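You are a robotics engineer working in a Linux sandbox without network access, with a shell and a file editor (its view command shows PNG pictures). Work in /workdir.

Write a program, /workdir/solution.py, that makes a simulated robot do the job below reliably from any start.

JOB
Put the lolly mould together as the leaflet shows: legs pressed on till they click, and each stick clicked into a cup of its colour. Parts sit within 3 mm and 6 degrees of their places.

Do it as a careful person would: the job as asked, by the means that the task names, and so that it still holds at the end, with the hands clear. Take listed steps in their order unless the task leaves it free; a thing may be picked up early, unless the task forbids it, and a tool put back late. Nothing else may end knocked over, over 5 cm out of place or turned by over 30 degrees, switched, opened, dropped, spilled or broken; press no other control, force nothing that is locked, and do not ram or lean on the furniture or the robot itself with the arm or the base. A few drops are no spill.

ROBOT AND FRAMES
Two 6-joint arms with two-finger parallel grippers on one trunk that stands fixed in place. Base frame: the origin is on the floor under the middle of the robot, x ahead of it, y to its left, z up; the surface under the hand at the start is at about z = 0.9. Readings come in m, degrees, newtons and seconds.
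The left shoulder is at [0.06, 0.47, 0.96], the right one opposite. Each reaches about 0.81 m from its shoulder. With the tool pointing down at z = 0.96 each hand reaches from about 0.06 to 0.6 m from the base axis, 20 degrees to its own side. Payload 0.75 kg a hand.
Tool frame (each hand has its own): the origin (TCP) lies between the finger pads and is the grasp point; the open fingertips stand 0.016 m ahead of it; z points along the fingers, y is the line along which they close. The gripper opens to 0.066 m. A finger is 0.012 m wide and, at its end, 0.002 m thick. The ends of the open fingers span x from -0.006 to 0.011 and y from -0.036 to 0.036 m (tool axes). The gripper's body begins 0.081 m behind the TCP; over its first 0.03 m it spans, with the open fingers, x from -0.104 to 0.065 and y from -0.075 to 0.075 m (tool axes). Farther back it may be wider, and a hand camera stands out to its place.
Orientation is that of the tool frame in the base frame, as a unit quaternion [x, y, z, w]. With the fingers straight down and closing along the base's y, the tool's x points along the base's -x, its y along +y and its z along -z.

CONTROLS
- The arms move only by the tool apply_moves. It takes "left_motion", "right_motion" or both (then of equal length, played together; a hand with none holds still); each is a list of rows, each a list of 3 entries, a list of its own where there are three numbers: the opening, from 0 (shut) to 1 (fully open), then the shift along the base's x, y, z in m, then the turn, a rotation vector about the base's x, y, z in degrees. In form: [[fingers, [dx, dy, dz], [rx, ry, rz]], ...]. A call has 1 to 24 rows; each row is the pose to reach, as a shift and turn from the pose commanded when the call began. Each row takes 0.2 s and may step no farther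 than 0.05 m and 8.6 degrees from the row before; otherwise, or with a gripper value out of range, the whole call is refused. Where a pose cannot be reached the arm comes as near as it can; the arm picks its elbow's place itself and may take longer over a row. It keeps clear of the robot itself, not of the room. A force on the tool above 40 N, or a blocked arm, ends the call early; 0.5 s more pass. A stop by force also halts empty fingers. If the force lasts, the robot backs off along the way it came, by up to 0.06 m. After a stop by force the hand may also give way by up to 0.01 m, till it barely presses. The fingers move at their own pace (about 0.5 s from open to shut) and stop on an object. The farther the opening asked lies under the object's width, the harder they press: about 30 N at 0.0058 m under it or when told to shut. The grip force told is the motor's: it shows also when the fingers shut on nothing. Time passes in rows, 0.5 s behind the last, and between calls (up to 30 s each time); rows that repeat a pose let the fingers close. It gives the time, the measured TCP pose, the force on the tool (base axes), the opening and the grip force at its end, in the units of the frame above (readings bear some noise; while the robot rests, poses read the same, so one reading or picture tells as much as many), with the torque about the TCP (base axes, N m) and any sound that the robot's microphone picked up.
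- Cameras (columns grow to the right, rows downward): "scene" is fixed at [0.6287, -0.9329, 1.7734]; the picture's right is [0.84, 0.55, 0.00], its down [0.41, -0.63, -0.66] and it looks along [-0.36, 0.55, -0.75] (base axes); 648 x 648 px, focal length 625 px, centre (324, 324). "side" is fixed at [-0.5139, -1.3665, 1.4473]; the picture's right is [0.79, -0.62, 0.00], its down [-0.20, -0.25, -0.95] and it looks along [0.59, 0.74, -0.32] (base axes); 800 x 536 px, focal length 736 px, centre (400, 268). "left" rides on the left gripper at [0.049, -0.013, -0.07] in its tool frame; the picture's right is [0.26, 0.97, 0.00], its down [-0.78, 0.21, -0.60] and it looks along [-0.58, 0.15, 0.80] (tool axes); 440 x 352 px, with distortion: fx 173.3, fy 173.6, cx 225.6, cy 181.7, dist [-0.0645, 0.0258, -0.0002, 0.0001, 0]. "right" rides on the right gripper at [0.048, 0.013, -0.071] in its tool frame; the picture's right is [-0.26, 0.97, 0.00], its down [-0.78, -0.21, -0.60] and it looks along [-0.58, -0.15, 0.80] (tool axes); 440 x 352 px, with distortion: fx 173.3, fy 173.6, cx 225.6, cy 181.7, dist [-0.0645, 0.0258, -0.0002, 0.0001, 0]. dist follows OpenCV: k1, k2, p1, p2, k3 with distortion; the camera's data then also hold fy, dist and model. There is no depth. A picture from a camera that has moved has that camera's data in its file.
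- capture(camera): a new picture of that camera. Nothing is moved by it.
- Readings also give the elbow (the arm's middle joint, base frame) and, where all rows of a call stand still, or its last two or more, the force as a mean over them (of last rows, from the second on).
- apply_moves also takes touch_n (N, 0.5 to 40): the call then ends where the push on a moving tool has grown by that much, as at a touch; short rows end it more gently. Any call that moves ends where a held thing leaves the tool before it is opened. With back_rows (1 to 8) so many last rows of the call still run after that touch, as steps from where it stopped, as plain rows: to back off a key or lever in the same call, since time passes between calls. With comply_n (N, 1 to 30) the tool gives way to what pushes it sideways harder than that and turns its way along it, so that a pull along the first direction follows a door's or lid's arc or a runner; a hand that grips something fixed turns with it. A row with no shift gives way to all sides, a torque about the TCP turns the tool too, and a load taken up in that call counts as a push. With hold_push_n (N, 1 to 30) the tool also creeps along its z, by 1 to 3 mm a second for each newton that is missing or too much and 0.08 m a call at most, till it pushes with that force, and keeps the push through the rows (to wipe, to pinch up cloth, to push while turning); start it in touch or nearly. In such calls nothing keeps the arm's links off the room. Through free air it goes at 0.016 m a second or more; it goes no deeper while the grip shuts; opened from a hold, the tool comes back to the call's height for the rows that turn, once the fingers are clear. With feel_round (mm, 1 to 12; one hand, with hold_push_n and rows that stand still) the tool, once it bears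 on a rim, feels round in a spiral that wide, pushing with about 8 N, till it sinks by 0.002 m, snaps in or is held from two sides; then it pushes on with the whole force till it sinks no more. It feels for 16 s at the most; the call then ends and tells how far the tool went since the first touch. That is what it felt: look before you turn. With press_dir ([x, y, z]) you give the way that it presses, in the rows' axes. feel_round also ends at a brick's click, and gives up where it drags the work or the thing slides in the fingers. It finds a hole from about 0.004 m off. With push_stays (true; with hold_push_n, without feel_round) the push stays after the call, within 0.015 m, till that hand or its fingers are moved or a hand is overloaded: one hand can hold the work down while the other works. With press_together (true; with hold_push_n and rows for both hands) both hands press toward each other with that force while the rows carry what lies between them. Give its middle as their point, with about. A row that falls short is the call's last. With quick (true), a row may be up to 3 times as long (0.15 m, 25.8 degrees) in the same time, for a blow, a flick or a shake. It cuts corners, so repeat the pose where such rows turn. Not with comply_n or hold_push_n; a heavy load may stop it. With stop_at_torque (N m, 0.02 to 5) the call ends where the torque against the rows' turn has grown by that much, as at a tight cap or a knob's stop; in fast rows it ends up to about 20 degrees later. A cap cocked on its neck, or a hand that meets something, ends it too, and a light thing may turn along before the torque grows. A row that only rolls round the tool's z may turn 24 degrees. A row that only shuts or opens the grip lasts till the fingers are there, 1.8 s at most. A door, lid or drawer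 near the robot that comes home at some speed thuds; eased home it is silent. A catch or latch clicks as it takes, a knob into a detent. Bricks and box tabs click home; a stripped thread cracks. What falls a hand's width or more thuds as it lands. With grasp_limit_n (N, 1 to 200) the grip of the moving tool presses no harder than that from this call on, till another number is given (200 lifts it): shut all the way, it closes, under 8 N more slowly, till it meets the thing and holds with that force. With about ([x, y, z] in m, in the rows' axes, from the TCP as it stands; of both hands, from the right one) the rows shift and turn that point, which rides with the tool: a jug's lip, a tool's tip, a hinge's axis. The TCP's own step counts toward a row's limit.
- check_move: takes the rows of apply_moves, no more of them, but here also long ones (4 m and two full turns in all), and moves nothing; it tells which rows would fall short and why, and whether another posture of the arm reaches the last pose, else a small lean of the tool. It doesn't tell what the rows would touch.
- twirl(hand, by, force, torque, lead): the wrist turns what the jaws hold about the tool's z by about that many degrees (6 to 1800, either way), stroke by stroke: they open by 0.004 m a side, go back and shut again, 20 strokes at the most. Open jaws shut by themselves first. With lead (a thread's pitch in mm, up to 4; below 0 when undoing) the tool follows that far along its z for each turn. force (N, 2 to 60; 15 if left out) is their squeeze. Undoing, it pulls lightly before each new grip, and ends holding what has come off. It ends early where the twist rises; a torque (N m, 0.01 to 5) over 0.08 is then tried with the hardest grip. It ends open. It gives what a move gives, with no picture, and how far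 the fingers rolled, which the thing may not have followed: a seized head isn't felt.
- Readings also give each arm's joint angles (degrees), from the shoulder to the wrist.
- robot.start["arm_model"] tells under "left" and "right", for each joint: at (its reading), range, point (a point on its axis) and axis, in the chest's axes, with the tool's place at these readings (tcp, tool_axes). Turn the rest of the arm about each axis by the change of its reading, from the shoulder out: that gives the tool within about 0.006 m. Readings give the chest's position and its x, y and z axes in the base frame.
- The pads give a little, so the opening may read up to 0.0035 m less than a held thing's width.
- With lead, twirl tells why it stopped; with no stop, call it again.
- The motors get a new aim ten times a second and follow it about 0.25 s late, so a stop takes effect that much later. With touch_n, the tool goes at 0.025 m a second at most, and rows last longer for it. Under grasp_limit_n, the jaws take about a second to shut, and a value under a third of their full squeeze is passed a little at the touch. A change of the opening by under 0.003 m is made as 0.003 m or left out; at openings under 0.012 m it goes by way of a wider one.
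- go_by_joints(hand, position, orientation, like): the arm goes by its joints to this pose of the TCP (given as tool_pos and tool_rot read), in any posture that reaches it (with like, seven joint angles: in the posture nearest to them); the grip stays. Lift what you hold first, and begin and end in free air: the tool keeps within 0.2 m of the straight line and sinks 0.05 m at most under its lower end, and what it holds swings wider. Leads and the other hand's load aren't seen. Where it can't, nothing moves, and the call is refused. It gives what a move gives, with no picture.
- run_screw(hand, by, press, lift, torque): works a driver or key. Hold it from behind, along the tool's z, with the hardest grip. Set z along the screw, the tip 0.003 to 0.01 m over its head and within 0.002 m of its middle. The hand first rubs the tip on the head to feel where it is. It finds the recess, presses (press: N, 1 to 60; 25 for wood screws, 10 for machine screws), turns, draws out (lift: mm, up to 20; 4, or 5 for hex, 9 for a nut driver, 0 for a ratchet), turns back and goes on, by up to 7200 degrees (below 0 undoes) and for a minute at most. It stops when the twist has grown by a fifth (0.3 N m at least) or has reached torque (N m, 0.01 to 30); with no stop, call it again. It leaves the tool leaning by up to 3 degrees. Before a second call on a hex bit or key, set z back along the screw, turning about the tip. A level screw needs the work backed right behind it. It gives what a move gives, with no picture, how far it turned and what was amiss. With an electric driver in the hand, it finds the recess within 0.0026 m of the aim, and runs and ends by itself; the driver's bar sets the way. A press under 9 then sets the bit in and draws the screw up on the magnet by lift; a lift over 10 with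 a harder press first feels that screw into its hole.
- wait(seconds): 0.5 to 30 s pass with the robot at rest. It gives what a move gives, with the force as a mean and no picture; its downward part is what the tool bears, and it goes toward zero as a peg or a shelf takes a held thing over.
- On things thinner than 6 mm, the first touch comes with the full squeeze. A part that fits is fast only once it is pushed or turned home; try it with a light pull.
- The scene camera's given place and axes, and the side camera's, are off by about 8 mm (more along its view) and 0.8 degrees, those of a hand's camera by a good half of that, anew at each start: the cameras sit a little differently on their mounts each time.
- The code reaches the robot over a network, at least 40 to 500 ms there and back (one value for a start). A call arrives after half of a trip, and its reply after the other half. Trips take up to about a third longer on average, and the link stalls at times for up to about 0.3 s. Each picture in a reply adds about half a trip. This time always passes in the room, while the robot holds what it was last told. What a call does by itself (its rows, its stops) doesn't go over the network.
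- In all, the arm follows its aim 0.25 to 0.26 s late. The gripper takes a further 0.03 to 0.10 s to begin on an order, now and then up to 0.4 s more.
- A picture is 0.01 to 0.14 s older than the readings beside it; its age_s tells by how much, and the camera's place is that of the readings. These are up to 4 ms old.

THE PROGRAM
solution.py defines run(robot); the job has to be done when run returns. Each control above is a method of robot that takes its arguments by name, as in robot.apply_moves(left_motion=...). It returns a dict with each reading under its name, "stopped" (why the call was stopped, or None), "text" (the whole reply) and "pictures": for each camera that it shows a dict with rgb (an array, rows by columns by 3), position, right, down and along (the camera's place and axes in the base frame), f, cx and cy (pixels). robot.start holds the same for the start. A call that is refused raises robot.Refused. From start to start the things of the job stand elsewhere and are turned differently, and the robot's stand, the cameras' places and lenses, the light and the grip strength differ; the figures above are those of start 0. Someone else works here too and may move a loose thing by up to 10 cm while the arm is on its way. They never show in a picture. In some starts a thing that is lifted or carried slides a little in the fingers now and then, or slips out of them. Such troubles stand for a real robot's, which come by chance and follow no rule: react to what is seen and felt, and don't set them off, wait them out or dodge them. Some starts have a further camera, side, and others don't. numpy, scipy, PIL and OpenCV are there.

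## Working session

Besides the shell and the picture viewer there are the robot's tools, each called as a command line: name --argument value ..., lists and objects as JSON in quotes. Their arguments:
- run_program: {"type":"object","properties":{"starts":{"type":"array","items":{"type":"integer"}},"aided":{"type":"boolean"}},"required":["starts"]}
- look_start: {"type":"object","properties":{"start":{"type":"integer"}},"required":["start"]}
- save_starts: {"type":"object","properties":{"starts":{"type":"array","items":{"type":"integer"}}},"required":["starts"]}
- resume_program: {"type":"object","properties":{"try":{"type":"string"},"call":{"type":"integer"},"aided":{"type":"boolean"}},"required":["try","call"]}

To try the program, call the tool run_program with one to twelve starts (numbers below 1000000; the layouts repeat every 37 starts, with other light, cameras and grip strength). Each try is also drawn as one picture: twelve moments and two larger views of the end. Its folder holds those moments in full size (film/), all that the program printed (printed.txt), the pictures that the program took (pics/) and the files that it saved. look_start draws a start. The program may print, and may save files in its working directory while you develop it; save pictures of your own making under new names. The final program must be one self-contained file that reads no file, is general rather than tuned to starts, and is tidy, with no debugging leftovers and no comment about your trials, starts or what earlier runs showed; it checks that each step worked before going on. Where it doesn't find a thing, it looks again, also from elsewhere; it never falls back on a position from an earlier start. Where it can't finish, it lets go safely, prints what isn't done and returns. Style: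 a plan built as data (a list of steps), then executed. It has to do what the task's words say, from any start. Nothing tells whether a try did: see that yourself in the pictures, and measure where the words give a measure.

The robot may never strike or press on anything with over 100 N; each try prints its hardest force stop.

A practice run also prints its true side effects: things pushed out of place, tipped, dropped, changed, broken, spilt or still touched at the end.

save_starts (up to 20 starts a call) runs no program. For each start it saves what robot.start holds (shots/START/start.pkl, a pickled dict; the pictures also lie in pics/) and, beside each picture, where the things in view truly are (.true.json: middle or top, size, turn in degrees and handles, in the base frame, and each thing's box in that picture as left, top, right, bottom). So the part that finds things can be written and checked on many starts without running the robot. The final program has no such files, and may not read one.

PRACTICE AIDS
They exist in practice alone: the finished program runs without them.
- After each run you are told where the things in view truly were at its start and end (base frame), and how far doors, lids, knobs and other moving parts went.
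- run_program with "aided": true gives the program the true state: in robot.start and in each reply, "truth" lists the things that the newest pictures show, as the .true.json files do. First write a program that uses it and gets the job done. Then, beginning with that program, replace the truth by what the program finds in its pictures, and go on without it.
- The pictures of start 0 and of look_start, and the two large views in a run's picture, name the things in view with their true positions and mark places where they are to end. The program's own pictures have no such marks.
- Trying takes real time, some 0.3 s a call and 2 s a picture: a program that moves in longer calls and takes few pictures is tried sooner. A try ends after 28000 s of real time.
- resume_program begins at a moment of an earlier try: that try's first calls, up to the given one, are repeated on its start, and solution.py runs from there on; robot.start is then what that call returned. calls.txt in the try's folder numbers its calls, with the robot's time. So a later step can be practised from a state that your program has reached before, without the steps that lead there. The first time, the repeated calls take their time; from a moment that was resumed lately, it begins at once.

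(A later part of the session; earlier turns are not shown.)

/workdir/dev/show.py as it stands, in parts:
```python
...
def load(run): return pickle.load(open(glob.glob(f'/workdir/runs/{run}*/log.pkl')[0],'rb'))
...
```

```bash
cd /workdir/dev; cat build.py hook.py mock.py show.py cmp.py lib.py
```

```text
"build.py [final] | [exp=FILE] [resume=RUN:CALL]"
import sys,glob,pickle,zlib,base64,os
d=os.path.dirname(os.path.abspath(__file__))
src=''.join(open(f).read() for f in sorted(glob.glob(d+'/src/*.py')))
args=dict((a.split('=')+[''])[:2] for a in sys.argv[1:])
if 'final' not in args:
    src+=open(d+'/hook.py').read()
    if 'exp' in args: src+='\n'+open(args['exp']).read()+'\n_EXPERIMENT = experiment\n'
    if 'resume' in args:
        run,n=args['resume'].split(':'); L=pickle.load(open(glob.glob(f'/workdir/runs/{run}*/log.pkl')[0],'rb'))
        st=[e['state'] for e in L if e['kind']=='state' and e['state']['n']==int(n)][-1]
        start=dict(L[0]['reply']); start['pictures']={c:{k:v for k,v in p.items() if k!='rgb'} for c,p in start['pictures'].items()}
        src+='\n_RESUME = %r\n'%base64.b64encode(zlib.compress(pickle.dumps((st,start)))).decode()
open('/workdir/solution.py','w').write(src); compile(src,'s','exec'); print(len(src.split('\n')),'lines')


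# ================================================================ development hook
import pickle as _pk, time as _tm, traceback as _tb, base64 as _b64, zlib as _zl
np.set_printoptions(precision=1, suppress=True, linewidth=200)
_LOG = []; _NOW = [0.0, 0]; _JOB = []; _T0 = _tm.time()
def _say(*a):
    print('%4d %5.0f' % (_NOW[1], _NOW[0]), *a, file=_OUT); _OUT.flush()
class _Spy:
    def __init__(s, robot):
        s.r = robot; s.start = robot.start; s.Refused = robot.Refused
        _LOG.append(dict(kind='start', reply=dict(robot.start)))
    def __getattr__(s, name):
        def call(**kw):
            t = _tm.time(); rep = getattr(s.r, name)(**kw); _NOW[1] += 1; _NOW[0] = rep.get('time_s', _NOW[0])
            _LOG.append(dict(kind=name, kw=kw, reply=dict(rep), real=_tm.time() - t, n=_NOW[1]))
            extra = [l for l in rep['text'].split('\n') if l and not l.startswith(('time_s', 'left', 'right', 'chest'))]
            if name != 'capture' and (rep['stopped'] or extra): _say('   REPLY', rep['stopped'], extra)
            return rep
        return call
def _bodies(w): return [w.left.tool, w.right.tool, w.left.camera, w.right.camera, w.kit, w.leaflet, w.stand] + w.parts
def _state(job):
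    w = job.world; B = _bodies(w); ix = lambda b: None if b is None else B.index(b)
    return dict(mean=w.estimate.mean.copy(), cov=w.estimate.cov.copy(), bodies=[(ix(b.parent), b.anchor.copy(), b.known) for b in B],
                arms=[(a.play.copy(), a.lead.copy(), a.opening, a.looks, ix(a.held), a.hold and GRIPS[a.held.kind].index(a.hold) if a.held else None, a.gap) for a in w.arms],
                seated=[ix(p) for p in w.seated], steps=[ix(s.part) for s in PLAN], n=_NOW[1], t=_NOW[0])
def _restore(job, st):
    w = job.world; B = _bodies(w); g = lambda i: None if i is None else B[i]
    w.estimate.restore((st['mean'], st['cov']))
    for b, (p, a, k) in zip(B, st['bodies']): b.parent, b.anchor, b.known = g(p), a, k
    for a, (play, lead, opening, looks, held, hold, gap) in zip(w.arms, st['arms']):
        a.play, a.lead, a.opening, a.looks, a.held = play, lead, opening, looks, g(held)
        a.hold = GRIPS[a.held.kind][hold] if a.held else None
        a.gap = gap; a.tool.reshape(hand_shapes(gap)); a.tool.gains = a.tool.gains_at(a.tool.anchor); a.angles = a.chain.solve(a.tool.anchor)[0]
    w.seated = {B[i] for i in st['seated']}
    for s, i in zip(PLAN, st['steps']): s.part = g(i)
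    _NOW[:] = st['t'], st['n']
def _wrap(cls, name, before=None, after=None):
    f = getattr(cls, name)
    def g(self, *a, **k):
        if before: before(self, *a, **k)
        r = f(self, *a, **k)
        if after: after(r, self, *a, **k)
        return r
    setattr(cls, name, g)
def _mark(tag):
    _LOG.append(dict(kind='state', tag=tag, state=_state(_JOB[0])))
def _watched(view, self, arm, *parts):
    _mark('watch ' + arm.hand); e = inverse(arm.tool.anchor) @ arm.tool.pose
    held = ''
    if arm.held:
        d = arm.held.local @ arm.hold.tool; held = ' held %s %s' % (rotvec(d) / DEG, (carry(d, PINCH) - PINCH) / MM)
    _say('   watch', arm.hand[0], ' '.join('%s %.2f/%d/%.1f%s' % (b.kind, f.score, f.count, f.surprise, '' if f else '!') for b, f in view.fits.items() if f.count > 5), 'err', rotvec(e) / DEG, e[:3, 3] / MM, held)
def _install():
    _wrap(Job, '__init__', after=lambda r, self, robot: _JOB.append(self))
    _wrap(Job, 'fetch', lambda self, step: (_mark('fetch'), _say('FETCH', step, 'real %.0f' % (_tm.time() - _T0))))
    _wrap(Job, 'seat', lambda self, step: (_mark('seat'), _say('SEAT', step)))
    _wrap(Hands, 'take', lambda self, arm, part, grip, spin: _say(' take', arm.hand, part, 'lean %.0f' % -np.degrees(np.arctan2(grip.tool[2, 0], -grip.tool[2, 2])), 'w %.0f' % (grip.width / MM), part.pose[:3, 3] / MM))
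    _wrap(Hands, 'hand_over', lambda self, *a: (_mark('hand over'), _say(' hand over')))
    _wrap(Hands, 'set_down', lambda self, arm, spot: (_mark('set down'), _say(' set down', spot[:3, 3] / MM)))
    _wrap(Hands, 'watch', after=_watched)
    _wrap(Arm, 'grip', after=lambda r, self, o: _say('   grip', self.hand[0], 'gap %.1f' % (self.gap / MM), 'F', self.force))
    _wrap(Arm, 'press', after=lambda r, self, *a, **k: _say('   press', a, 'F', self.force, 'pos', self.tool.anchor[:3, 3] / MM))
    _wrap(Arm, 'glide', after=lambda r, self, goal, *a, **k: _say('   glide', self.hand[0], 'miss', (self.tool.pose[:3, 3] - k.get('onward', goal)[:3, 3]) / MM, rotvec(self.tool.pose @ inverse(k.get('onward', goal))) / DEG, 'F', self.force))
    _wrap(Body, 'astray', after=lambda r, self, place: _say('   astray %.1f' % (r / MM), (self.pose[:3, 3] - place[:3, 3]) / MM))
    _wrap(World, 'inspect', after=lambda v, self, arm, point, *a: (_mark('inspect ' + arm.hand), _say(' inspect', arm.hand, point / MM, v and ' '.join('%s %.2f/%d' % (b.kind, f.score, f.count) for b, f in v.fits.items()))))
    _wrap(World, 'scan', after=lambda r, self, *a: (_mark('scan ' + a[1].hand), _say('   missing', [str(p) for p in self.parts if not p.known])))
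    _wrap(World, 'search', after=lambda r, self, view, arm, body, *a: _say('   search', body, r, body.pose[:3, 3] / MM if r else ''))
_real_run = run
def run(robot):
    global _OUT
    _OUT = open('trace.txt', 'w')
    _install()
    try:
        spy = _Spy(robot)
        if _RESUME:
            st, start = _pk.loads(_zl.decompress(_b64.b64decode(_RESUME)))
            spy.start = start; _LOG[0] = dict(kind='start', reply=start, resume=st)
            _wrap(Job, '__init__', after=lambda r, self, robot: _restore(self, st))
            World.survey = lambda self: None
        (_EXPERIMENT or _real_run)(spy)
    except BaseException:
        _say(_tb.format_exc()); print(_tb.format_exc()[-600:])
    finally:
        _say('END real %.0f' % (_tm.time() - _T0)); print('calls', _NOW[1], 'robot s', _NOW[0], 'real s %.0f' % (_tm.time() - _T0))
        _pk.dump(_LOG, open('log.pkl', 'wb'))
_EXPERIMENT = None
_RESUME = None
"kinematic mock: true layouts, perfect perception; catches logic and planning errors"
from t_plan import *
import traceback
class Mock:
    class Refused(Exception): pass
    def __init__(s,d):
        s.start=d; s.T={h:toolpose(d,h) for h in HANDS}; s.gap={h:.066 for h in HANDS}; s.width={h:0 for h in HANDS}; s.calls=s.pics=s.rows=0; s.t=0
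    def reply(s):
        r=dict(stopped=None,text='click',time_s=s.t)
        for h in HANDS: r.update({h+'_tool_pos':s.T[h][:3,3],h+'_tool_rot':Rotation.from_matrix(s.T[h][:3,:3]).as_quat(),h+'_wrist_force':[0,0,0],h+'_finger_gap':s.gap[h],h+'_gripper_force':0})
        return r
    def apply_moves(s,**kw):
        s.calls+=1; n=0
        for h in HANDS:
            rows=kw.get(h+'_motion')
            if not rows: continue
            assert len(rows)<=24; last=(np.zeros(3),np.eye(3)); n=len(rows)
            for g,d,rv in rows:
                R=rot(np.array(rv)*DEG)
                if np.linalg.norm(np.array(d)-last[0])>.05 or np.linalg.norm(rotvec(R@last[1].T))>8.6*DEG: raise s.Refused('row too long')
                last=(np.array(d),R)
            s.T[h]=pose(R@s.T[h][:3,:3],s.T[h][:3,3]+d); s.gap[h]=max(g*.066,s.width[h]) if g<.01 else g*.066
        s.t+=.5+.2*n; return s.reply()
    def capture(s,camera):
        s.pics+=1; s.t+=.5; return dict(pictures={camera:s.start['pictures'][camera]})
class V: 
    def __init__(s,p): pass
View=V
import lib
lib.View=V; lib.fit=lambda view,camera,body,others,limit=30: Fit(body,100,100,0)
lib.TYPICAL_PLAY=np.full(6,1e-5)
class O:
    count=100
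    def __init__(s,*a,**k): pass
lib.Outline=O
_c=Hands.close_on
def c(self,arm,part,grip,spin): arm.robot.width[arm.hand]=grip.width; return _c(self,arm,part,grip,spin)
Hands.close_on=c
def play(s):
    import t_plan
    t_plan.Fake=Mock; W=true_world(s); job=Job.__new__(Job); job.world=W; job.hands=Hands(W); t0=time.time(); R=W.robot; out=[]
    for step in PLAN: step.part=None
    for step in PLAN:
        try: job.fetch(step); job.seat(step)
        except Failed as e:
            out.append(f'{step}: {e} @'+'>'.join(f.name for f in traceback.extract_tb(e.__traceback__)[1:])); break
    print(s,'cpu %.0f calls %d pics %d robot %.0f s'%(time.time()-t0,R.calls,R.pics,R.t),out,flush=True)
if __name__=='__main__':
    for s in map(int,sys.argv[1:]): play(s)
"show.py RUN n1 n2 ... : overlays of the estimate after these capture calls"
from lib import *
import sys
_here=os.path.dirname(os.path.abspath(__file__))
def load(run): return pickle.load(open(glob.glob(f'/workdir/runs/{run}*/log.pkl')[0],'rb'))
_h=open(_here+'/hook.py').read(); _NOW=[0,0]
exec(_h[_h.index('def _bodies'):_h.index('def _wrap')])
class Fake:
    class Refused(Exception): pass
    def __init__(s,d): s.start=d
def job_at(L,n,first=False):
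    sts=[e['state'] for e in L if e['kind']=='state' and e['state']['n']>=n]; sts=[s for s in sts if s['n']==sts[0]['n']]
    job=Job(Fake(L[0]['reply'])); _restore(job,sts[0 if first else -1]); return job
def call(L,n): return next(e for e in L if e.get('n')==n)
def overlay(L,n,s=2,crop=None,bare=False):
    e=call(L,n); h=e['kw']['camera']; p=e['reply']['pictures'][h]; W=job_at(L,n,True).world; arm=W.arms[HANDS.index(h)]
    B=[] if bare else [b for b in W.bodies() if b.drawn and b.kind!='tool']
    im=draw(View(p),arm.camera,B,W.bodies(),s=s,rgb=p['rgb'])
    if crop: im=im[int(crop[1]*s):int(crop[3]*s),int(crop[0]*s):int(crop[2]*s)].copy()
    cv2.putText(im,str(n),(4,16),0,.55,(255,255,255),2); return im
if __name__=='__main__':
    kw=dict(a.split('=') for a in sys.argv[2:] if '=' in a); L=load(sys.argv[1])
    ims=[overlay(L,int(n),float(kw.get('s',1.6)),eval(kw.get('crop','None')),'bare' in kw) for n in sys.argv[2:] if '=' not in n]
    cv2.imwrite('/workdir/v/a.png',tile(ims,int(kw.get('c',2))))
"cmp.py RUN from to: estimate minus truth (mm) at each look"
from show import *
NAME={'stand':'mould stand','bar':'holder bar','cup':'lolly cup','stick':'lolly stick','leg':'stand leg'}
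H={'stand':17,'bar':10,'cup':78,'stick':95,'leg':98}
def diff(b,truth):
    c=carry(b.pose,[0,0,H[b.kind]*MM/2]); ts=[t for t in truth if t['name']==NAME[b.kind]]
    if not ts: return None
    t=min(ts,key=lambda t:np.linalg.norm(c-t['centre'])); d=(c-t['centre'])/MM
    if np.linalg.norm(d)>30: return None
    x='%s%s'%(b.kind[:3],d)
    if b.kind in('stand','bar'): x+='y%+.1f'%((yaw_of(b.pose)/DEG-t['yaw']+90)%180-90)
    if b.kind!='stand': x+='t%.1f/%.1f'%(angle_between(b.pose[:3,2],UP)/DEG,t['tilt'])
    return x
if __name__=='__main__':
    np.set_printoptions(precision=1,suppress=True,floatmode='fixed',sign='+')
    L=load(sys.argv[1]); a,b=int(sys.argv[2]),int(sys.argv[3])
    for e in L:
        if e['kind']=='capture' and a<=e['n']<=b:
            W=job_at(L,e['n'],True).world; arm=W.arms[HANDS.index(e['kw']['camera'])]
            near=min((p for p in W.parts if p.known and p.kind!='bar'),key=lambda p:np.linalg.norm(carry(p.pose,[0,0,.07])-arm.tool.pose[:3,3]),default=W.bar)
            print(e['n'],arm.hand[0],'*' if arm.held else ' ',' '.join(filter(None,[diff(x,e['reply']['truth']) for x in (W.stand,W.bar,near) if x.known])),'cam',arm.camera.local[:3,3]/MM,arm.looks)
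import glob,pickle,json,os,time
_here=os.path.dirname(os.path.abspath(__file__))
for _f in sorted(glob.glob(_here+'/src/*.py')): exec(compile(open(_f).read(),_f,'exec'))
np.set_printoptions(precision=3, suppress=True, linewidth=200)
def campose(p):
    R=np.array([p['right'],p['down'],p['along']],float).T
    u,_,v=np.linalg.svd(R); return pose(u@v,p['position'])
def toolpose(st,h): return pose(Rotation.from_quat(st[h+'_tool_rot']).as_matrix(),st[h+'_tool_pos'])
def draw(view,camera,bodies,others=None,s=2,rgb=None):
    im=cv2.resize(np.ascontiguousarray((view.image if rgb is None else rgb)[...,::-1]).astype(np.uint8),None,fx=s,fy=s,interpolation=cv2.INTER_CUBIC)
    for b in bodies:
        o=Outline(view,camera,b,others or bodies)
        if o.count==0: continue
        off,cl,amid=view.find_edges(o.pixels,o.normals,o.looks,2)
        for p,f,c,a in zip(o.pixels,off,cl,amid):
            col=(0,200,0) if c>.25 and abs(f)<1 else (255,0,0) if a else (0,0,255)
            cv2.circle(im,tuple(np.rint(((p+.5)*s-.5)*8).astype(int)),6,col,-1,cv2.LINE_AA,3)
    return im
def tile(ims,cols):
    ims=list(ims)+[ims[0]*0]*(-len(ims)%cols)
    return np.vstack([np.hstack(ims[i:i+cols]) for i in range(0,len(ims),cols)])
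def truth_pose(t):
    kind={'mould stand':'stand','holder bar':'bar','lolly cup':'cup','lolly stick':'stick','stand leg':'leg'}.get(t['name'])
    if kind is None: return None,None
    R=rot([0,0,t['yaw']*DEG])
    if kind=='stick' and t['tilt']>30: R=None
    c=np.array(t['centre'],float)
    if R is None: return kind,None
    h={'stand':17,'bar':10,'cup':78,'stick':95,'leg':98}[kind]
    return kind,pose(R,c-UP*h*MM/2)
def colour_of(view,campose_,T,h):
    px=view.project(carry(inverse(campose_),carry(T,np.array([[0,0,z] for z in np.linspace(.03,h,6)]))))
    return px
```

```bash
cd /workdir; ls runs/005_start5 runs/005_start5/film; cat runs/005_start5/printed.txt | tail; grep -n "FETCH\|SEAT\|take\|hand over\|set down\|REPLY\|Failed\|END" runs/005_start5/trace.txt | cut -c1-170 | head -100
```

```text
runs/005_start5:
calls.txt
film
film.png
log.pkl
pics
printed.txt
solution.py
trace.txt

runs/005_start5/film:
00_0s.png
01_43s.png
02_81s.png
03_110s.png
04_156s.png
05_222s.png
06_316s.png
07_438s.png
08_609s.png
09_717s.png
10_842s.png
11_956s.png
calls 487 robot s 955.7 real s 2209
17:   7    20 FETCH leg at 146 mm real 41
18:   7    20  take right leg lean 32 w 18 [354.4  79.7 906. ]
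26:  16    38 SEAT leg at 146 mm
36:  24    52    REPLY None ['heard: snap']
43:  29    59 FETCH leg at -146 mm real 131
44:  29    59  take left leg lean 32 w 18 [351.4 461.5 906. ]
49:  34    69  set down [329.7  25.9 900.1]
58:  43    88  take right leg lean 32 w 18 [329.7  25.9 900.1]
65:  51   104 SEAT leg at -146 mm
83:  65   125 FETCH bar at 0 mm real 276
84:  65   125  take left bar lean -0 w 14 [357.3 270.7 914.7]
89:  70   136  hand over
99:  83   163 SEAT bar at 0 mm
114:  94   179 FETCH pink cup at -110 mm real 406
115:  94   179  take left pink cup lean 32 w 36 [479.  240.3 904.2]
122: 101   193  set down [357.4 120.1 906. ]
131: 109   210  take right pink cup lean 42 w 36 [357.4 120.1 906. ]
137: 116   226 SEAT pink cup at -110 mm
150: 126   244 FETCH yellow cup at -66 mm real 549
151: 126   244  take left yellow cup lean 32 w 36 [477.5 120.5 904.1]
159: 134   259  set down [356.2 120.8 905.9]
168: 142   274  take right yellow cup lean 42 w 36 [356.2 120.8 905.9]
175: 150   290 SEAT yellow cup at -66 mm
190: 161   310 FETCH teal cup at -22 mm real 706
191: 161   310  take right teal cup lean 22 w 36 [298.9  87.  900.5]
201: 171   329 SEAT teal cup at -22 mm
214: 181   347 FETCH pink cup at 22 mm real 801
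215: 181   347  take left pink cup lean 32 w 36 [476.4 301.9 903.9]
222: 188   360  set down [355.7 121.5 905.7]
231: 196   377  take right pink cup lean 42 w 36 [355.7 121.5 905.7]
239: 205   394 SEAT pink cup at 22 mm
254: 216   414 FETCH yellow cup at 66 mm real 956
255: 216   414  take left yellow cup lean 32 w 36 [475.5 362.7 903.9]
260: 221   426  set down [354.9 122.1 905.7]
269: 230   446  take right yellow cup lean 42 w 36 [354.9 122.1 905.7]
276: 238   462 SEAT yellow cup at 66 mm
291: 249   481 FETCH teal cup at 110 mm real 1105
292: 249   481  take left teal cup lean 32 w 36 [475.3 422.7 903.9]
299: 256   494  set down [354.7 122.3 905.6]
308: 265   515  take right teal cup lean 42 w 36 [354.7 122.3 905.6]
318: 276   534 SEAT teal cup at 110 mm
331: 286   551 FETCH pink stick at -110 mm real 1272
332: 286   551  take right pink stick lean 66 w 15 [415.4 183.  903.6]
339: 293   566 SEAT pink stick at -110 mm
357: 308   593 FETCH yellow stick at -66 mm real 1382
358: 308   593  take left yellow stick lean 70 w 39 [ 320.6 -117.2  935.1]
366: 317   618  hand over
377: 331   648 SEAT yellow stick at -66 mm
393: 344   669 FETCH teal stick at -22 mm real 1562
394: 344   669  take left teal stick lean 70 w 39 [415.1 242.7 903.6]
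400: 350   686  hand over
410: 363   713 SEAT teal stick at -22 mm
430: 378   736 FETCH pink stick at 22 mm real 1716
431: 378   736  take left pink stick lean 70 w 39 [415.1 422.5 903.6]
437: 385   756  hand over
447: 399   787 SEAT pink stick at 22 mm
467: 414   810 FETCH yellow stick at 66 mm real 1886
468: 414   810  take left yellow stick lean 60 w 39 [415.3 362.4 903.6]
474: 421   829  hand over
486: 436   861 SEAT yellow stick at 66 mm
506: 451   885 FETCH teal stick at 110 mm real 2064
507: 451   885  take left teal stick lean 70 w 39 [415.3 302.4 903.6]
512: 456   901  hand over
524: 472   934 SEAT teal stick at 110 mm
544: 487   956 END real 2209
```

View /workdir/start0/pics/000_scene.png

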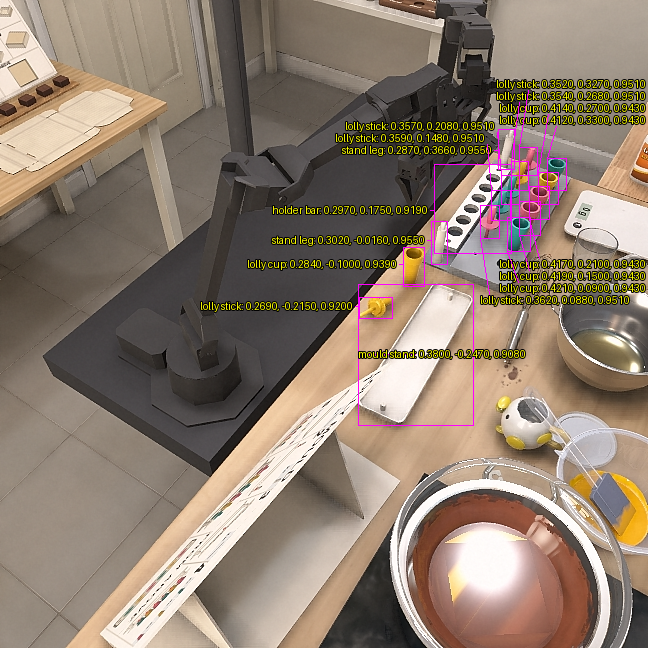

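```bash
cd /workdir; sed -n 331,470p runs/005_start5/trace.txt | cut -c1-200
```

```text
 286   551 FETCH pink stick at -110 mm real 1272
 286   551  take right pink stick lean 66 w 15 [415.4 183.  903.6]
 288   557    watch r kit 0.94/298/1.1 stick 0.84/107/2.2 err [2.1 1.1 1.3] [ 3.  -6.8 -0.6] 
 289   560    glide r miss [-1.6  0.5 -3. ] [-0.3  0.3 -0.1] F [ -5.1 -13.5   0.1]
 290   562    glide r miss [-0.   0.3 -4.7] [-0.3 -0.3  0.4] F [ 3.9 10.9 -0.4]
 291   563    glide r miss [ 0.7 -0.3 -1.1] [-0.   0.6 -0.3] F [ 0.3 -3.1 -2.8]
 292   565    grip r gap 11.7 F [-2.5 -6.8 -2.7]
 293   566    glide r miss [ 0.3  1.7 -0.5] [0.  0.1 0.2] F [-2.  -5.7 -3.6]
 293   566 SEAT pink stick at -110 mm
 296   574    watch r bar 0.00/8/0.0! stick 0.72/132/2.2 err [ 2.1  1.2 -0.3] [ 3.8 -0.1 -0.4]  held [ 0.1 -3.9 -0.3] [ 1.2 -2.7 -4.7]
 296   574    astray 5.2 [-3.  -3.5 72.5]
 297   578    glide r miss [-3.3  0.1  0.7] [ 0.4 -0.2 -0.3] F [0.1 1.  2.8]
 298   578    watch r bar 0.10/63/3.0! stick 0.81/97/0.8 cup 0.00/19/0.0! err [ 2.2  1.  -0.1] [ 3.1 -0.3 -0.5]  held [ 0.2 -3.9 -0.4] [ 1.1 -2.7 -4.6]
 298   578    astray 3.1 [-3.   0.6 12.6]
 299   580    glide r miss [-0.6 -1.2 -1.4] [-0.1 -0.2 -0.3] F [-4.4 -5.2 -1. ]
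 299   580    astray 1.5 [-0.2 -1.4 10.6]
 300   581    glide r miss [ 0.8  0.3 -0.6] [-0.1  0.2  0.3] F [-0.7 -0.2 -2.4]
 300   581    astray 0.6 [ 0.5  0.1 11.4]
 301   583    glide r miss [-0.1  0.   0.3] [-0.1  0.2  0.2] F [1.2 1.7 2. ]
 302   583    watch r bar 0.18/62/3.1! stick 0.82/76/0.5 cup 0.00/8/0.0! err [ 2.2  1.  -0. ] [ 3.  -0.4 -0.5]  held [ 0.2 -3.8 -0.4] [ 1.1 -2.6 -4.6]
 303   587    press (25,) F [0.4 1.  1.8] pos [ 394.5 -267.1 1009. ]
 304   587    watch r bar 0.15/48/1.1! stand 0.63/41/3.4! stick 0.84/117/0.7 cup 0.00/40/0.0! err [2.2 1.  0. ] [ 2.7  0.  -1.1]  held [ 0.2 -3.8 -0.4] [ 1.1 -2.6 -4.4]
 305   590    press (0,) F [-0.8 -1.4 -0.3] pos [ 393.8 -267.9 1008.9]
 306   591    grip r gap 29.5 F [1.8 2.2 0.3]
 307   593    glide r miss [-0.9 -1.   0.9] [-0.2  0.2 -0.7] F [-3.9 -6.7 -1.8]
 308   593    watch r bar 0.21/103/1.9! stand 0.44/39/0.6! cup 0.50/38/2.8! stick 0.00/48/0.0! err [ 2.1  1.1 -0.2] [ 2.9  0.3 -1.2] 
 308   593 FETCH yellow stick at -66 mm real 1382
 308   593  take left yellow stick lean 70 w 39 [ 320.6 -117.2  935.1]
 311   609    watch l stand 0.74/39/1.3 stick 0.86/144/3.3 err [-0.2  0.9  1.9] [-0.5  3.2 -1.6] 
 312   611    glide l miss [-0.7  0.8 -5.3] [ 0.8  0.1 -0.2] F [ 2.6 -1.4 -3.1]
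 313   611    watch l stand 0.72/39/1.0 stick 0.87/144/1.5 err [-0.3  1.2  1.8] [-0.2  3.  -1.7] 
 314   613    glide l miss [-0.7  1.3  2.9] [-0.2 -0.1  0.3] F [-3.4  7.7  0.8]
 315   614    glide l miss [-0.9 -0.5  0.4] [-0.  -0.2 -0.2] F [-4.4  7.4 -0.5]
 316   616    grip l gap 37.6 F [-3.7  7.7 -0.7]
 317   618    glide l miss [ 0. -1. -6.] [0.6 0.7 0.2] F [-0.6  0.4 -3.4]
 317   618  hand over
 320   628    watch l bar 0.24/68/1.6! stand 0.67/64/1.7 kit 0.00/11/0.0! stick 0.62/178/0.5 err [-0.  -0.3  1.6] [-0.3 -5.1 -3.5]  held [-0.2  0.8  0.4] [-1.7  0.1 -0.2]
 322   632    watch r kit 1.00/147/0.6 bar 0.27/22/3.4! stick 0.83/74/2.7 err [-1.1  0.4  0.6] [ 0.8  3.  -5.1] 
 323   634    glide r miss [ 2.5  0.8 -2.5] [-0.1  0.1  0. ] F [8.4 7.4 3.8]
 324   634    watch r kit 1.00/130/0.7 bar 0.00/12/0.9! stick 0.64/73/0.4 err [-1.1  0.4  0.7] [ 0.9  3.  -5.3] 
 325   637    glide r miss [-1.2 -1.4  1.4] [ 0.2 -0.4 -0.3] F [-5.5 -7.6 -3.5]
 326   638    glide r miss [-2.   1.1  0.6] [0.1 0.4 0.6] F [-7.8 -7.6 -2.9]
 327   639    glide r miss [ 1.5  0.1 -0.2] [-0.1 -0.1 -0.1] F [5.1 6.5 2.7]
 328   641    grip r gap 13.6 F [2.  3.6 0.8]
 329   643    grip l gap 52.6 F [-2.   0.2  0.1]
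 330   645    glide l miss [ 1.9 -0.5 -1.3] [ 0.4  0.2 -0.1] F [ 4.7 -5.1  0.6]
 331   648 SEAT yellow stick at -66 mm
 333   652    watch r bar 0.25/59/2.5! kit 1.00/15/0.2 stick 0.82/95/3.9 cup 0.28/29/1.6! err [-0.1  1.6  0.7] [ 3.7  2.1 -2.5]  held [ 0.3  0.9 -0.2] [ 6.  -2.7  7.9]
 333   652    astray 5.3 [-1.3 -4.9 64.5]
 334   656    glide r miss [-0.3 -1.7  1.4] [-0.1 -0.1 -0.1] F [0.6 0.7 3.5]
 335   656    watch r bar 0.20/128/1.7! stick 0.87/68/0.8 cup 0.04/37/0.3! err [0.2 1.6 0.9] [ 3.2  1.4 -2.3]  held [ 0.3  1.1 -0.2] [ 5.9 -2.8  8.5]
 335   656    astray 1.9 [ 0.  -1.9 13. ]
 336   658    glide r miss [ 0.4 -0.5 -1.9] [ 0.1  0.1 -0.3] F [1.9 1.3 2.2]
 336   658    astray 0.4 [ 0.2 -0.3 10.1]
 337   659    glide r miss [0.4 0.1 1.6] [ 0.3 -0.1  0.1] F [1.5 0.5 3.6]
 338   659    watch r bar 0.20/124/2.4! stick 0.85/68/0.6 cup 0.04/37/0.7! err [0.2 1.6 0.9] [ 3.1  1.2 -2.3]  held [ 0.3  1.1 -0.2] [ 5.8 -2.9  8.7]
 339   662    press (25,) F [ 0.8  0.8 11.1] pos [ 402.6 -228.3 1041. ]
 340   662    watch r bar 0.13/117/1.1! stand 0.92/13/1.2 stick 0.72/70/0.7 cup 0.26/38/0.4! err [-0.   1.8  1. ] [ 4.2  2.  -2.5]  held [ 0.3  1.2 -0.2] [ 5.7 -2.9  8.9]
 341   665    press (0,) F [-0.1 -0.9 -0.5] pos [ 402.3 -229.5 1041.2]
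 342   667    grip r gap 29.5 F [ 0.2 -1.2 -1.2]
 343   669    glide r miss [ 0.1 -0.3  0.3] [-0.1  0.2  0.2] F [ 0.1  0.4 -4.5]
 344   669    watch r bar 0.21/131/2.8! stand 0.66/91/0.5 cup 0.00/18/0.0! stick 0.05/58/0.8! err [-0.3  1.8  0.8] [ 3.8  2.3 -2.9] 
 344   669 FETCH teal stick at -22 mm real 1562
 344   669  take left teal stick lean 70 w 39 [415.1 242.7 903.6]
 346   678    watch l kit 0.88/546/1.4 stick 0.82/117/2.1 err [ 1.4 -0.9  0.6] [-2.  -0.4 -4. ] 
 347   681    glide l miss [-1.5  0.8 -3.5] [-0.1  0.4  0.1] F [ 2.8 -7.2 -2.5]
 348   682    glide l miss [ 0.3 -0.6 -0.1] [-0.1 -0.2  0.1] F [-1.2 -0.2 -2.8]
 349   684    grip l gap 36.5 F [-0.4 -2.5  0. ]
 350   686    glide l miss [ 0.8 -1.  -0.2] [0.1 0.1 0.3] F [ 0.4 -0.6 -5. ]
 350   686  hand over
 353   694    watch l bar 0.32/66/0.8! stand 0.42/65/1.8! kit 1.00/12/0.1 stick 0.68/173/1.0 err [-0.3 -0.2  1.9] [-0.6 -4.  -2.6]  held [-0.3 -1.9  0.9] [-0.3 -0.   0.3]
 355   699    watch r kit 1.00/124/0.6 bar 0.35/17/2.8! stick 0.85/71/3.8 err [-0.9  0.3  0.6] [ 0.9  3.3 -5.2] 
 356   701    glide r miss [-0.2  1.6 -4.6] [ 0.1 -0.1  0.3] F [6.3 7.5 2.6]
 357   701    watch r kit 0.97/129/0.9 bar 0.60/20/2.7! stick 0.85/73/1.8 err [-1.   0.3  0.7] [ 0.6  3.1 -5.3] 
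 358   703    glide r miss [-1.1 -1.7  3.5] [-0.2 -0.5 -0.1] F [-5.2 -8.4 -3.6]
 359   705    glide r miss [0.2 0.7 1. ] [0.3 0.1 0. ] F [-7.2 -6.8 -3.2]
 360   706    grip r gap 13.4 F [-6.1 -5.5  0.4]
 361   708    grip l gap 52.6 F [ 3.6 -6.   1.8]
 362   710    glide l miss [-0.2  0.2  1.2] [-0.4 -0.3 -0.1] F [ 4.7 -5.5  1. ]
 363   713 SEAT teal stick at -22 mm
 365   717    watch r kit 0.97/203/0.7 bar 0.16/91/1.4! stand 1.00/32/1.5 stick 0.87/90/2.1 cup 0.00/24/0.0! err [-1.2  0.   0.6] [ 2.3  5.2 -4.4]  held [ 0.2 -0.7 -0.2] [ 0.6 -2.8  4.7]
 365   717    astray 3.4 [ 2.7  1.5 68.3]
 366   720    glide r miss [ 0.9 -2.2  1.7] [ 0.2 -0.3 -0.3] F [0.9 1.  3.6]
 367   720    watch r bar 0.16/104/1.9! kit 1.00/87/0.4 stand 0.74/50/1.0 stick 0.88/62/0.5 cup 0.00/11/0.0! err [-1.1 -0.   0.8] [ 2.4  4.9 -3.7]  held [ 0.2 -0.7 -0.2] [ 0.7 -2.8  4.6]
 367   720    astray 2.4 [ 0.9 -2.1 13.1]
 368   723    glide r miss [-1.6 -0.2 -0.7] [-0.2  0.5  0.3] F [-5.3 -3.2 -3. ]
 368   723    astray 2.6 [-2.5 -0.6 11.3]
 369   724    glide r miss [1.3 0.5 0.2] [ 0.1 -0.3 -0. ] F [5.9 3.3 1.9]
 369   724    astray 2.0 [ 1.9  0.6 12.2]
 370   725    glide r miss [-0.4 -0.3 -1.6] [-0.1  0.2 -0.2] F [6.2 5.2 2.2]
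 370   725    astray 0.8 [-0.7 -0.4 10.4]
 371   727    glide r miss [ 0.7 -0.4  0.2] [ 0.1 -0.3 -0.2] F [2.5 1.9 3. ]
 372   727    watch r bar 0.20/104/1.1! kit 1.00/73/0.5 stand 0.70/53/0.4 stick 0.91/63/0.4 cup 0.00/23/0.1! err [-1.1 -0.   0.9] [ 2.2  4.8 -4. ]  held [ 0.2 -0.7 -0.1] [ 0.7 -2.8  4.7]
 373   730    press (25,) F [0.9 0.4 2.2] pos [ 405.8 -196.4 1021.3]
 374   730    watch r stand 0.71/73/2.7 bar 0.21/47/2.0! kit 1.00/12/0.6 stick 0.52/47/0.9! cup 0.00/7/0.0! err [-1.   0.5  0.6] [ 3.2  3.7 -2.7]  held [ 0.2 -0.7 -0.1] [ 0.7 -2.8  4.7]
 375   733    press (0,) F [ 0.7  0.1 -1.2] pos [ 405.2 -197.4 1020.7]
 376   734    grip r gap 28.6 F [ 3.7  2.3 -0.7]
 377   736    glide r miss [ 0.5 -0.3  0.1] [-0.   0.2  0.2] F [-0.1  0.2 -4.9]
 378   736    watch r stand 0.70/63/0.5 bar 0.12/59/1.0! kit 1.00/12/0.1 cup 0.00/12/0.1! stick 0.12/56/1.8! err [-1.1  0.2  0.5] [ 2.5  4.3 -3.3] 
 378   736 FETCH pink stick at 22 mm real 1716
 378   736  take left pink stick lean 70 w 39 [415.1 422.5 903.6]
 381   748    watch l kit 0.76/274/0.8 stand 0.77/26/3.0 stick 0.80/125/3.1 err [0.5 1.3 0.3] [ 2.7 -6.1  3. ] 
 382   751    glide l miss [-1.2  1.7 -1.6] [0.3 0.1 0.2] F [ 6.5  4.2 -2.8]
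 383   752    glide l miss [0.1 0.7 0.8] [ 0.  -0.3 -0.1] F [-5.8 -1.6 -0.3]
 384   754    grip l gap 36.5 F [-3.9 -0.5  0.1]
 385   756    glide l miss [ 1.2 -0.1 -1.5] [-0.2  0.2 -0. ] F [ 0.3  0.  -4.7]
 385   756  hand over
 389   767    watch l bar 0.22/68/1.9! stand 0.52/65/1.3! kit 0.00/11/0.0! stick 0.82/166/0.9 err [-0.4 -0.1  2. ] [-1.2 -4.3 -2.5]  held [-0.1 -1.   0.4] [-0.7  0.   2.4]
 391   772    watch r kit 0.99/135/0.5 bar 0.63/19/3.2! stick 0.85/74/2.8 err [-1.   0.1  0.6] [ 1.   3.3 -4.9] 
 392   774    glide r miss [ 1.5  2.3 -4. ] [-0.3  0.4  0. ] F [6.4 8.1 3.2]
 393   774    watch r kit 0.99/125/0.8 bar 0.63/19/3.2! stick 0.84/74/0.9 err [-1.   0.2  0.6] [ 1.1  3.5 -5.1] 
 394   777    glide r miss [-0.1 -2.4  2.6] [ 0.3 -0.5 -0.3] F [-7.9 -7.5 -1.2]
 395   778    glide r miss [-0.8 -0.7  0. ] [-0.2  0.2  0.4] F [-7.  -8.6 -4. ]
 396   780    grip r gap 13.6 F [-6.7 -7.5 -0.5]
 397   782    grip l gap 52.6 F [ 3.3 -1.4  0.3]
 398   784    glide l miss [-1.5 -1.5  1.3] [-0.4 -0.4 -0.4] F [ 5.3 -6.   1.3]
 399   787 SEAT pink stick at 22 mm
 401   790    watch r kit 0.99/213/0.6 bar 0.07/84/1.4! stand 0.96/24/0.8 stick 0.90/88/1.6 cup 0.00/31/0.0! err [-1.   0.3  0.6] [ 2.4  5.  -4.1]  held [ 0.2 -1.3 -0.1] [-1.  -2.8  2.8]
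 401   790    astray 4.9 [ 4.6  0.8 69.2]
 402   794    glide r miss [-3.1  0.5 -1.6] [ 0.5 -0.2  0.4] F [2.2 1.5 3. ]
 403   794    watch r bar 0.16/104/3.1! kit 1.00/96/0.3 stand 0.95/43/1.3 stick 0.84/61/0.9 cup 0.00/26/0.0! err [-1.   0.3  0.9] [ 2.3  4.5 -3.7]  held [ 0.3 -1.5 -0.2] [-0.9 -2.7  2.9]
 403   794    astray 3.7 [-3.3  1.4  9.8]
 404   796    glide r miss [-1.4 -1.3  2.3] [-0.6  0.2  0.4] F [-7.  -5.  -3.2]
 404   796    astray 2.9 [-1.8 -2.2 14.3]
 405   798    glide r miss [1.2 0.9 0.9] [ 0.6 -0.1 -0.3] F [0.3 1.1 2.6]
 405   798    astray 2.4 [ 1.4  1.9 12.9]
 406   799    glide r miss [ 1.  -0.7 -0.4] [-0.1 -0.1 -0.4] F [-5.  -3.1 -2.1]
 406   799    astray 1.5 [ 1.1 -0.9 11.6]
 407   801    glide r miss [0.5 0.3 0.8] [-0.1 -0.3 -0.3] F [0.3 1.  2.8]
 408   801    watch r bar 0.15/107/2.3! kit 1.00/89/0.3 stand 0.96/45/0.5 stick 0.82/60/0.4 cup 0.00/11/0.0! err [-1.1  0.3  0.9] [ 2.3  4.1 -3.6]  held [ 0.3 -1.6 -0.2] [-0.8 -2.7  2.9]
 409   804    press (25,) F [ 0.5 -0.9  2.7] pos [ 407.7 -149.9 1016.6]
 410   804    watch r stand 0.76/67/0.2 bar 0.04/56/0.7! kit 1.00/20/0.3 stick 0.71/42/1.0 cup 0.00/8/0.0! err [-1.2  0.3  0.9] [ 1.9  4.  -4. ]  held [ 0.4 -1.7 -0.3] [-0.8 -2.7  2.9]
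 411   806    press (0,) F [-0.1  0.8 -0.1] pos [ 407.3 -149.7 1016.1]
 412   808    grip r gap 28.6 F [-0.1  0.  -1.5]
 413   810    glide r miss [ 0.  -0.1 -1.9] [-0.5  0.3  0.4] F [-0.4  0.7 -3.3]
 414   810    watch r bar 0.10/61/1.0! stand 0.69/58/0.2 kit 1.00/17/0.2 cup 0.00/20/0.0! stick 0.00/59/0.0! err [-1.3  0.3  0.7] [ 1.6  4.5 -3.9] 
 414   810 FETCH yellow stick at 66 mm real 1886
 414   810  take left yellow stick lean 60 w 39 [415.3 362.4 903.6]
 417   821    watch l kit 0.96/276/0.8 stand 0.41/39/3.0! stick 0.66/111/2.4 err [0.8 1.3 0.5] [ 2.1 -5.6  3.6] 
 418   824    glide l miss [-0.1  2.3 -1. ] [0.  0.5 0.1] F [ 8.5  2.2 -1.2]
```

View /workdir/runs/005_start5/film.png

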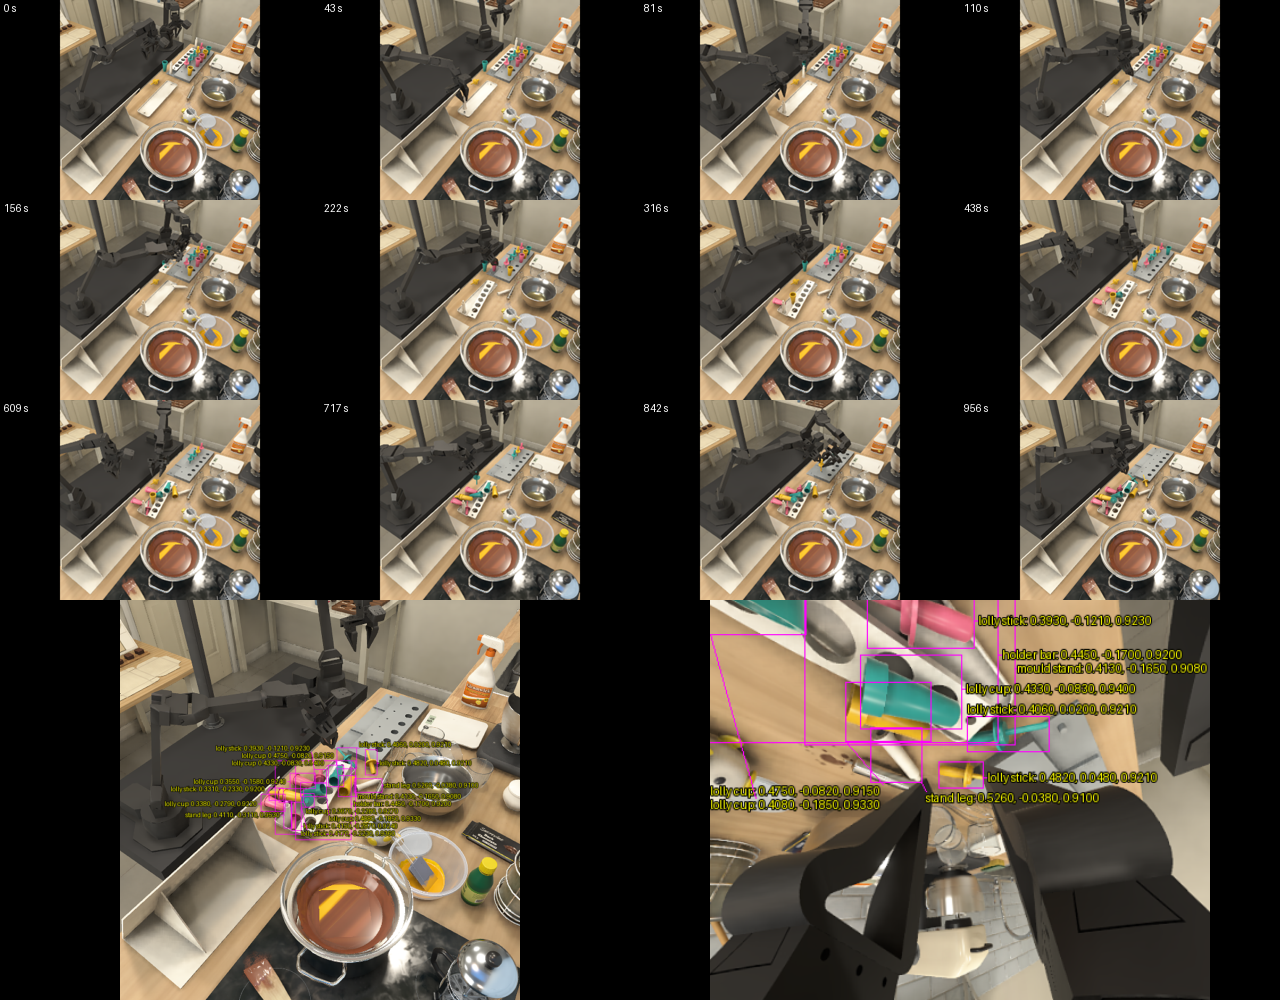

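```bash
cd /workdir/dev; cat t_ctl.py t_ctl2.py t_plan.py; python3 - <<'E'
import pickle
L=pickle.load(open('/workdir/runs/005_start5/log.pkl','rb'))
e=[e for e in L if e['kind']=='apply_moves'][20]
print(e['reply']['text']); print(e['kw']); print(e['real'])
E
```

```text
from show import *
def series(run,h='right'):
    L=load(run); st=L[0]['reply']; ch=Chain(st['arm_model'][h],pose(np.array(st['chest axes']).T,st['chest position']))
    C=toolpose(st,h); out=[]; q0=ch.solve(C)[0]; c0=q0
    for e in L:
        if e['kind']!='apply_moves' or h+'_motion' not in e['kw']: continue
        g,d,rv=e['kw'][h+'_motion'][-1]; C=pose(rot(np.array(rv)*DEG)@C[:3,:3],C[:3,3]+d)
        T=toolpose(e['reply'],h); q=ch.solve(T)[0]; c=ch.solve(C)[0]; F=np.array(e['reply'][h+'_wrist_force']); M=np.array(e['reply'][h+'_ft_torque'])
        tau=ch.twists(q).T@np.r_[np.cross(T[:3,3],F)+M,F]
        out.append(dict(n=e['n'],dc=c-c0,dq=q-q0,lead=c-q,tau=tau,q=q,F=F,M=M,rq=np.array(e['reply'][h+'_joint angles'])[[0,1,3,4,5,6]])); q0,c0=q,c
    return out
if __name__=='__main__':
  np.set_printoptions(precision=2,suppress=True,linewidth=200,floatmode='fixed',sign='+')
  for run in sys.argv[1:]:
    for o in series(run)[2:]:
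        print('%3d'%o['n'],'dc',o['dc']/DEG,'dq',o['dq']/DEG,'lead',o['lead']/DEG,'tau',o['tau'][:3])
from t_ctl import *
from PIL import Image
S=series('005_start5'); im=np.full((1000,1500,3),255,np.uint8)
for j in range(6):
    y0=85+j*165; cv2.line(im,(0,y0),(1500,y0),(0,0,0),1); cv2.putText(im,'j%d'%j,(2,y0-60),0,.6,(0,0,0),1)
    for k,o in enumerate(S):
        x=20+k*7; c=(200,0,0) if o['dq'][j]>.3*DEG else (0,0,220) if o['dq'][j]<-.3*DEG else (150,150,150)
        cv2.circle(im,(x,int(y0-o['lead'][j]/DEG*25)),4 if abs(o['dq']).max()>12*DEG else 2,c,-1)
        if k: cv2.line(im,(x-7,int(y0-S[k-1]['q'][j]/DEG*.6+S[0]['q'][j]/DEG*.6)),(x,int(y0-o['q'][j]/DEG*.6+S[0]['q'][j]/DEG*.6)),(0,180,0),1)
cv2.imwrite('../v/a.png',im)
print(np.abs(np.array([o['q']/DEG-o['rq'] for o in S])).max(0))
from lib import *
from t_world import CUPC,STC
import sys
class Fake:
    class Refused(Exception): pass
    def __init__(s,d): s.start=d
def things(s):
    th={}
    for f in glob.glob(f'/workdir/shots/{s}/pics/*.true.json'):
        j=json.load(open(f))
        for t in (j if isinstance(j,list) else j['things']): th[(t['name'],tuple(t['centre']))]=t
    return list(th.values())
def lying_pose(t):
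    # truth yaw of a lying stick: heading of its own x axis; both senses are tried by the caller
    T=at(yaw=(t['yaw']+LY)*DEG)@lying(RIMS['stick'][0]); c=carry(T,[0,0,.0475]); return shifted(T,np.r_[np.array(t['centre'][:2])-c[:2],TABLE])
LY=0
def true_world(s):
    d=pickle.load(open(f'/workdir/shots/{s}/start.pkl','rb')); W=World(Fake(d)); th=things(s); z=spread(0,0)
    bar=[truth_pose(t)[1] for t in th if t['name']=='holder bar'][0]; K=at(*bar[:2,3],TABLE,yaw_of(bar))
    W.kit.put(None,K,z); W.leaflet.put(W.kit,np.eye(4),z); W.bar.put(W.kit,at(z=.014),z)
    loose=[]
    def new(k,c): return next(p for p in W.parts if not p.known and p.kind==k and (c=='?' or p.colour==c))
    for t in th:
        k,T=truth_pose(t)
        if k=='stand': W.stand.put(None,at(*T[:2,3],TABLE,(yaw_of(T)%np.pi)-np.pi),z)
        elif k=='leg': new(k,None).put(None,T,z)
        elif k in('cup','stick'):
            if T is None: loose.append((k,lying_pose(t))); continue
            x,y,_=(inverse(K)@T)[:3,3]/MM; sl=min(KIT_SLOTS,key=lambda v:abs(v-x))
            if abs(sl-x)<4 and abs(y-KIT_ROWS[k])<4: new(k,(CUPC if k=='cup' else STC)[sl]).put(None,T,z)
            else: loose.append((k,T))
    for k,T in loose: new(k,'?').put(None,T,z)
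    return W
def seats():
    b=STAND_FLOOR+SHOULDER; c=b+BAR_TOP-COLLAR; order=list(zip(CUP_HOLES,COLOURS*2))
    return ([('leg',None,at(x*MM,0,STAND_FLOOR*MM),.022) for x in PEGS[::-1]]+[('bar',None,at(z=b*MM),.025)]
      +[('cup',col,at(x*MM,0,c*MM+.003),.073) for x,col in order]+[('stick',col,at(x*MM,0,(c+CUP_TOP-DISC)*MM),.064) for x,col in order])
def lean_of(T): return np.degrees(np.arctan2(T[2,0],-T[2,2]))
if __name__=='__main__':
  for s in map(int,sys.argv[1:]):
    W=true_world(s); out=[]; t0=time.time()
    for kind,col,local,rise in seats():
        cands=[p for p in W.parts if (p.kind,p.colour)==(kind,col) and p not in W.seated]
        p=min(cands,key=lambda p:p.pose[1,3]); t=time.time()
        pl=Planner(W,p,W.stand.pose@local,rise); r=pl.route()
        ly='~' if abs(p.pose[2,2])<.5 else ''
        out.append('%s%s:%s%s %.0f %s'%(kind[0],ly,{'seat':'D','hand over':'H','set down':'S',None:'NONE'}[r.then],r.arm.hand[0] if r.arm else '',r.cost,'%.0f'%-lean_of(r.grip.tool) if r.arm else 'seatgrips %d'%len(pl.seat_costs)))
        p.put(W.stand,shifted(local,-UP*.003*(kind=='cup')),spread(0,0)); W.seated.add(p)
    print(s,'%.0fs'%(time.time()-t0),' | '.join(out),flush=True)
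time_s: 65.7
left_tool_pos: [0.3498, 0.4611, 0.9826]
left_tool_rot: [-0.018, 0.964, -0.012, 0.265]
left_wrist_force: [0.9, -1.7, 2.5]
left_ft_torque: [0.04, 0.13, 0.07]
left_finger_gap: 0.0319
left_gripper_force: 0.0
left_joint angles: [1.8, -29.6, 0.0, 138.3, -0.1, 40.5, 3.9]
left_elbow: [-0.0361, 0.473, 1.2499]
right_tool_pos: [0.3937, -0.2992, 1.0215]
right_tool_rot: [0.118, 0.956, -0.043, 0.267]
right_wrist_force: [1.1, 0.9, -2.2]
right_ft_torque: [0.02, -0.09, -0.03]
right_finger_gap: 0.0321
right_gripper_force: 0.0
right_joint angles: [40.4, -8.1, 0.0, 112.2, -29.7, 61.0, 65.7]
right_elbow: [0.073, -0.4591, 1.2651]
left joints allow a turn about the tool's z of: [180.0, -170.0]
chest position: [0.0002, -0.0001, 0.9601]
chest axes: [[1.0, 0.0, 0.0], [0.0, 1.0, 0.0], [0.0, 0.0, 1.0]]
{'left_motion': [[0.48484848484848486, [0.00558301064477662, -0.0025866354137344394, -0.00964500821682246], [-0.5190799585478494, 0.7818909319533621, 0.4013056595350846]], [0.48484848484848486, [0.010337936419019422, -0.0035823512084516285, -0.015425883823584119], [-0.8594191144752953, 0.7205000810796524, 0.8000324533042023]], [0.48484848484848486, [0.01579813251247042, -0.001852338769193218, -0.024318950743608347], [-0.7346744881160086, 0.7120744041783619, 0.978339296606732]], [0.48484848484848486, [0.021204817306812507, -0.0017447605117334453, -0.03320808393430141], [-0.7224215792727151, 0.7082541583003032, 1.006158080026754]], [0.48484848484848486, [0.02661252112033935, -0.0016378681995336541, -0.042093350168646904], [-0.7943618146322045, 0.7058387959027528, 1.1730688874385502]], [0.48484848484848486, [0.02661252112033935, -0.0016378681995336541, -0.042093350168646904], [-0.7943618146322045, 0.7058387959027528, 1.1730688874385502]]]}
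2.920821189880371
```

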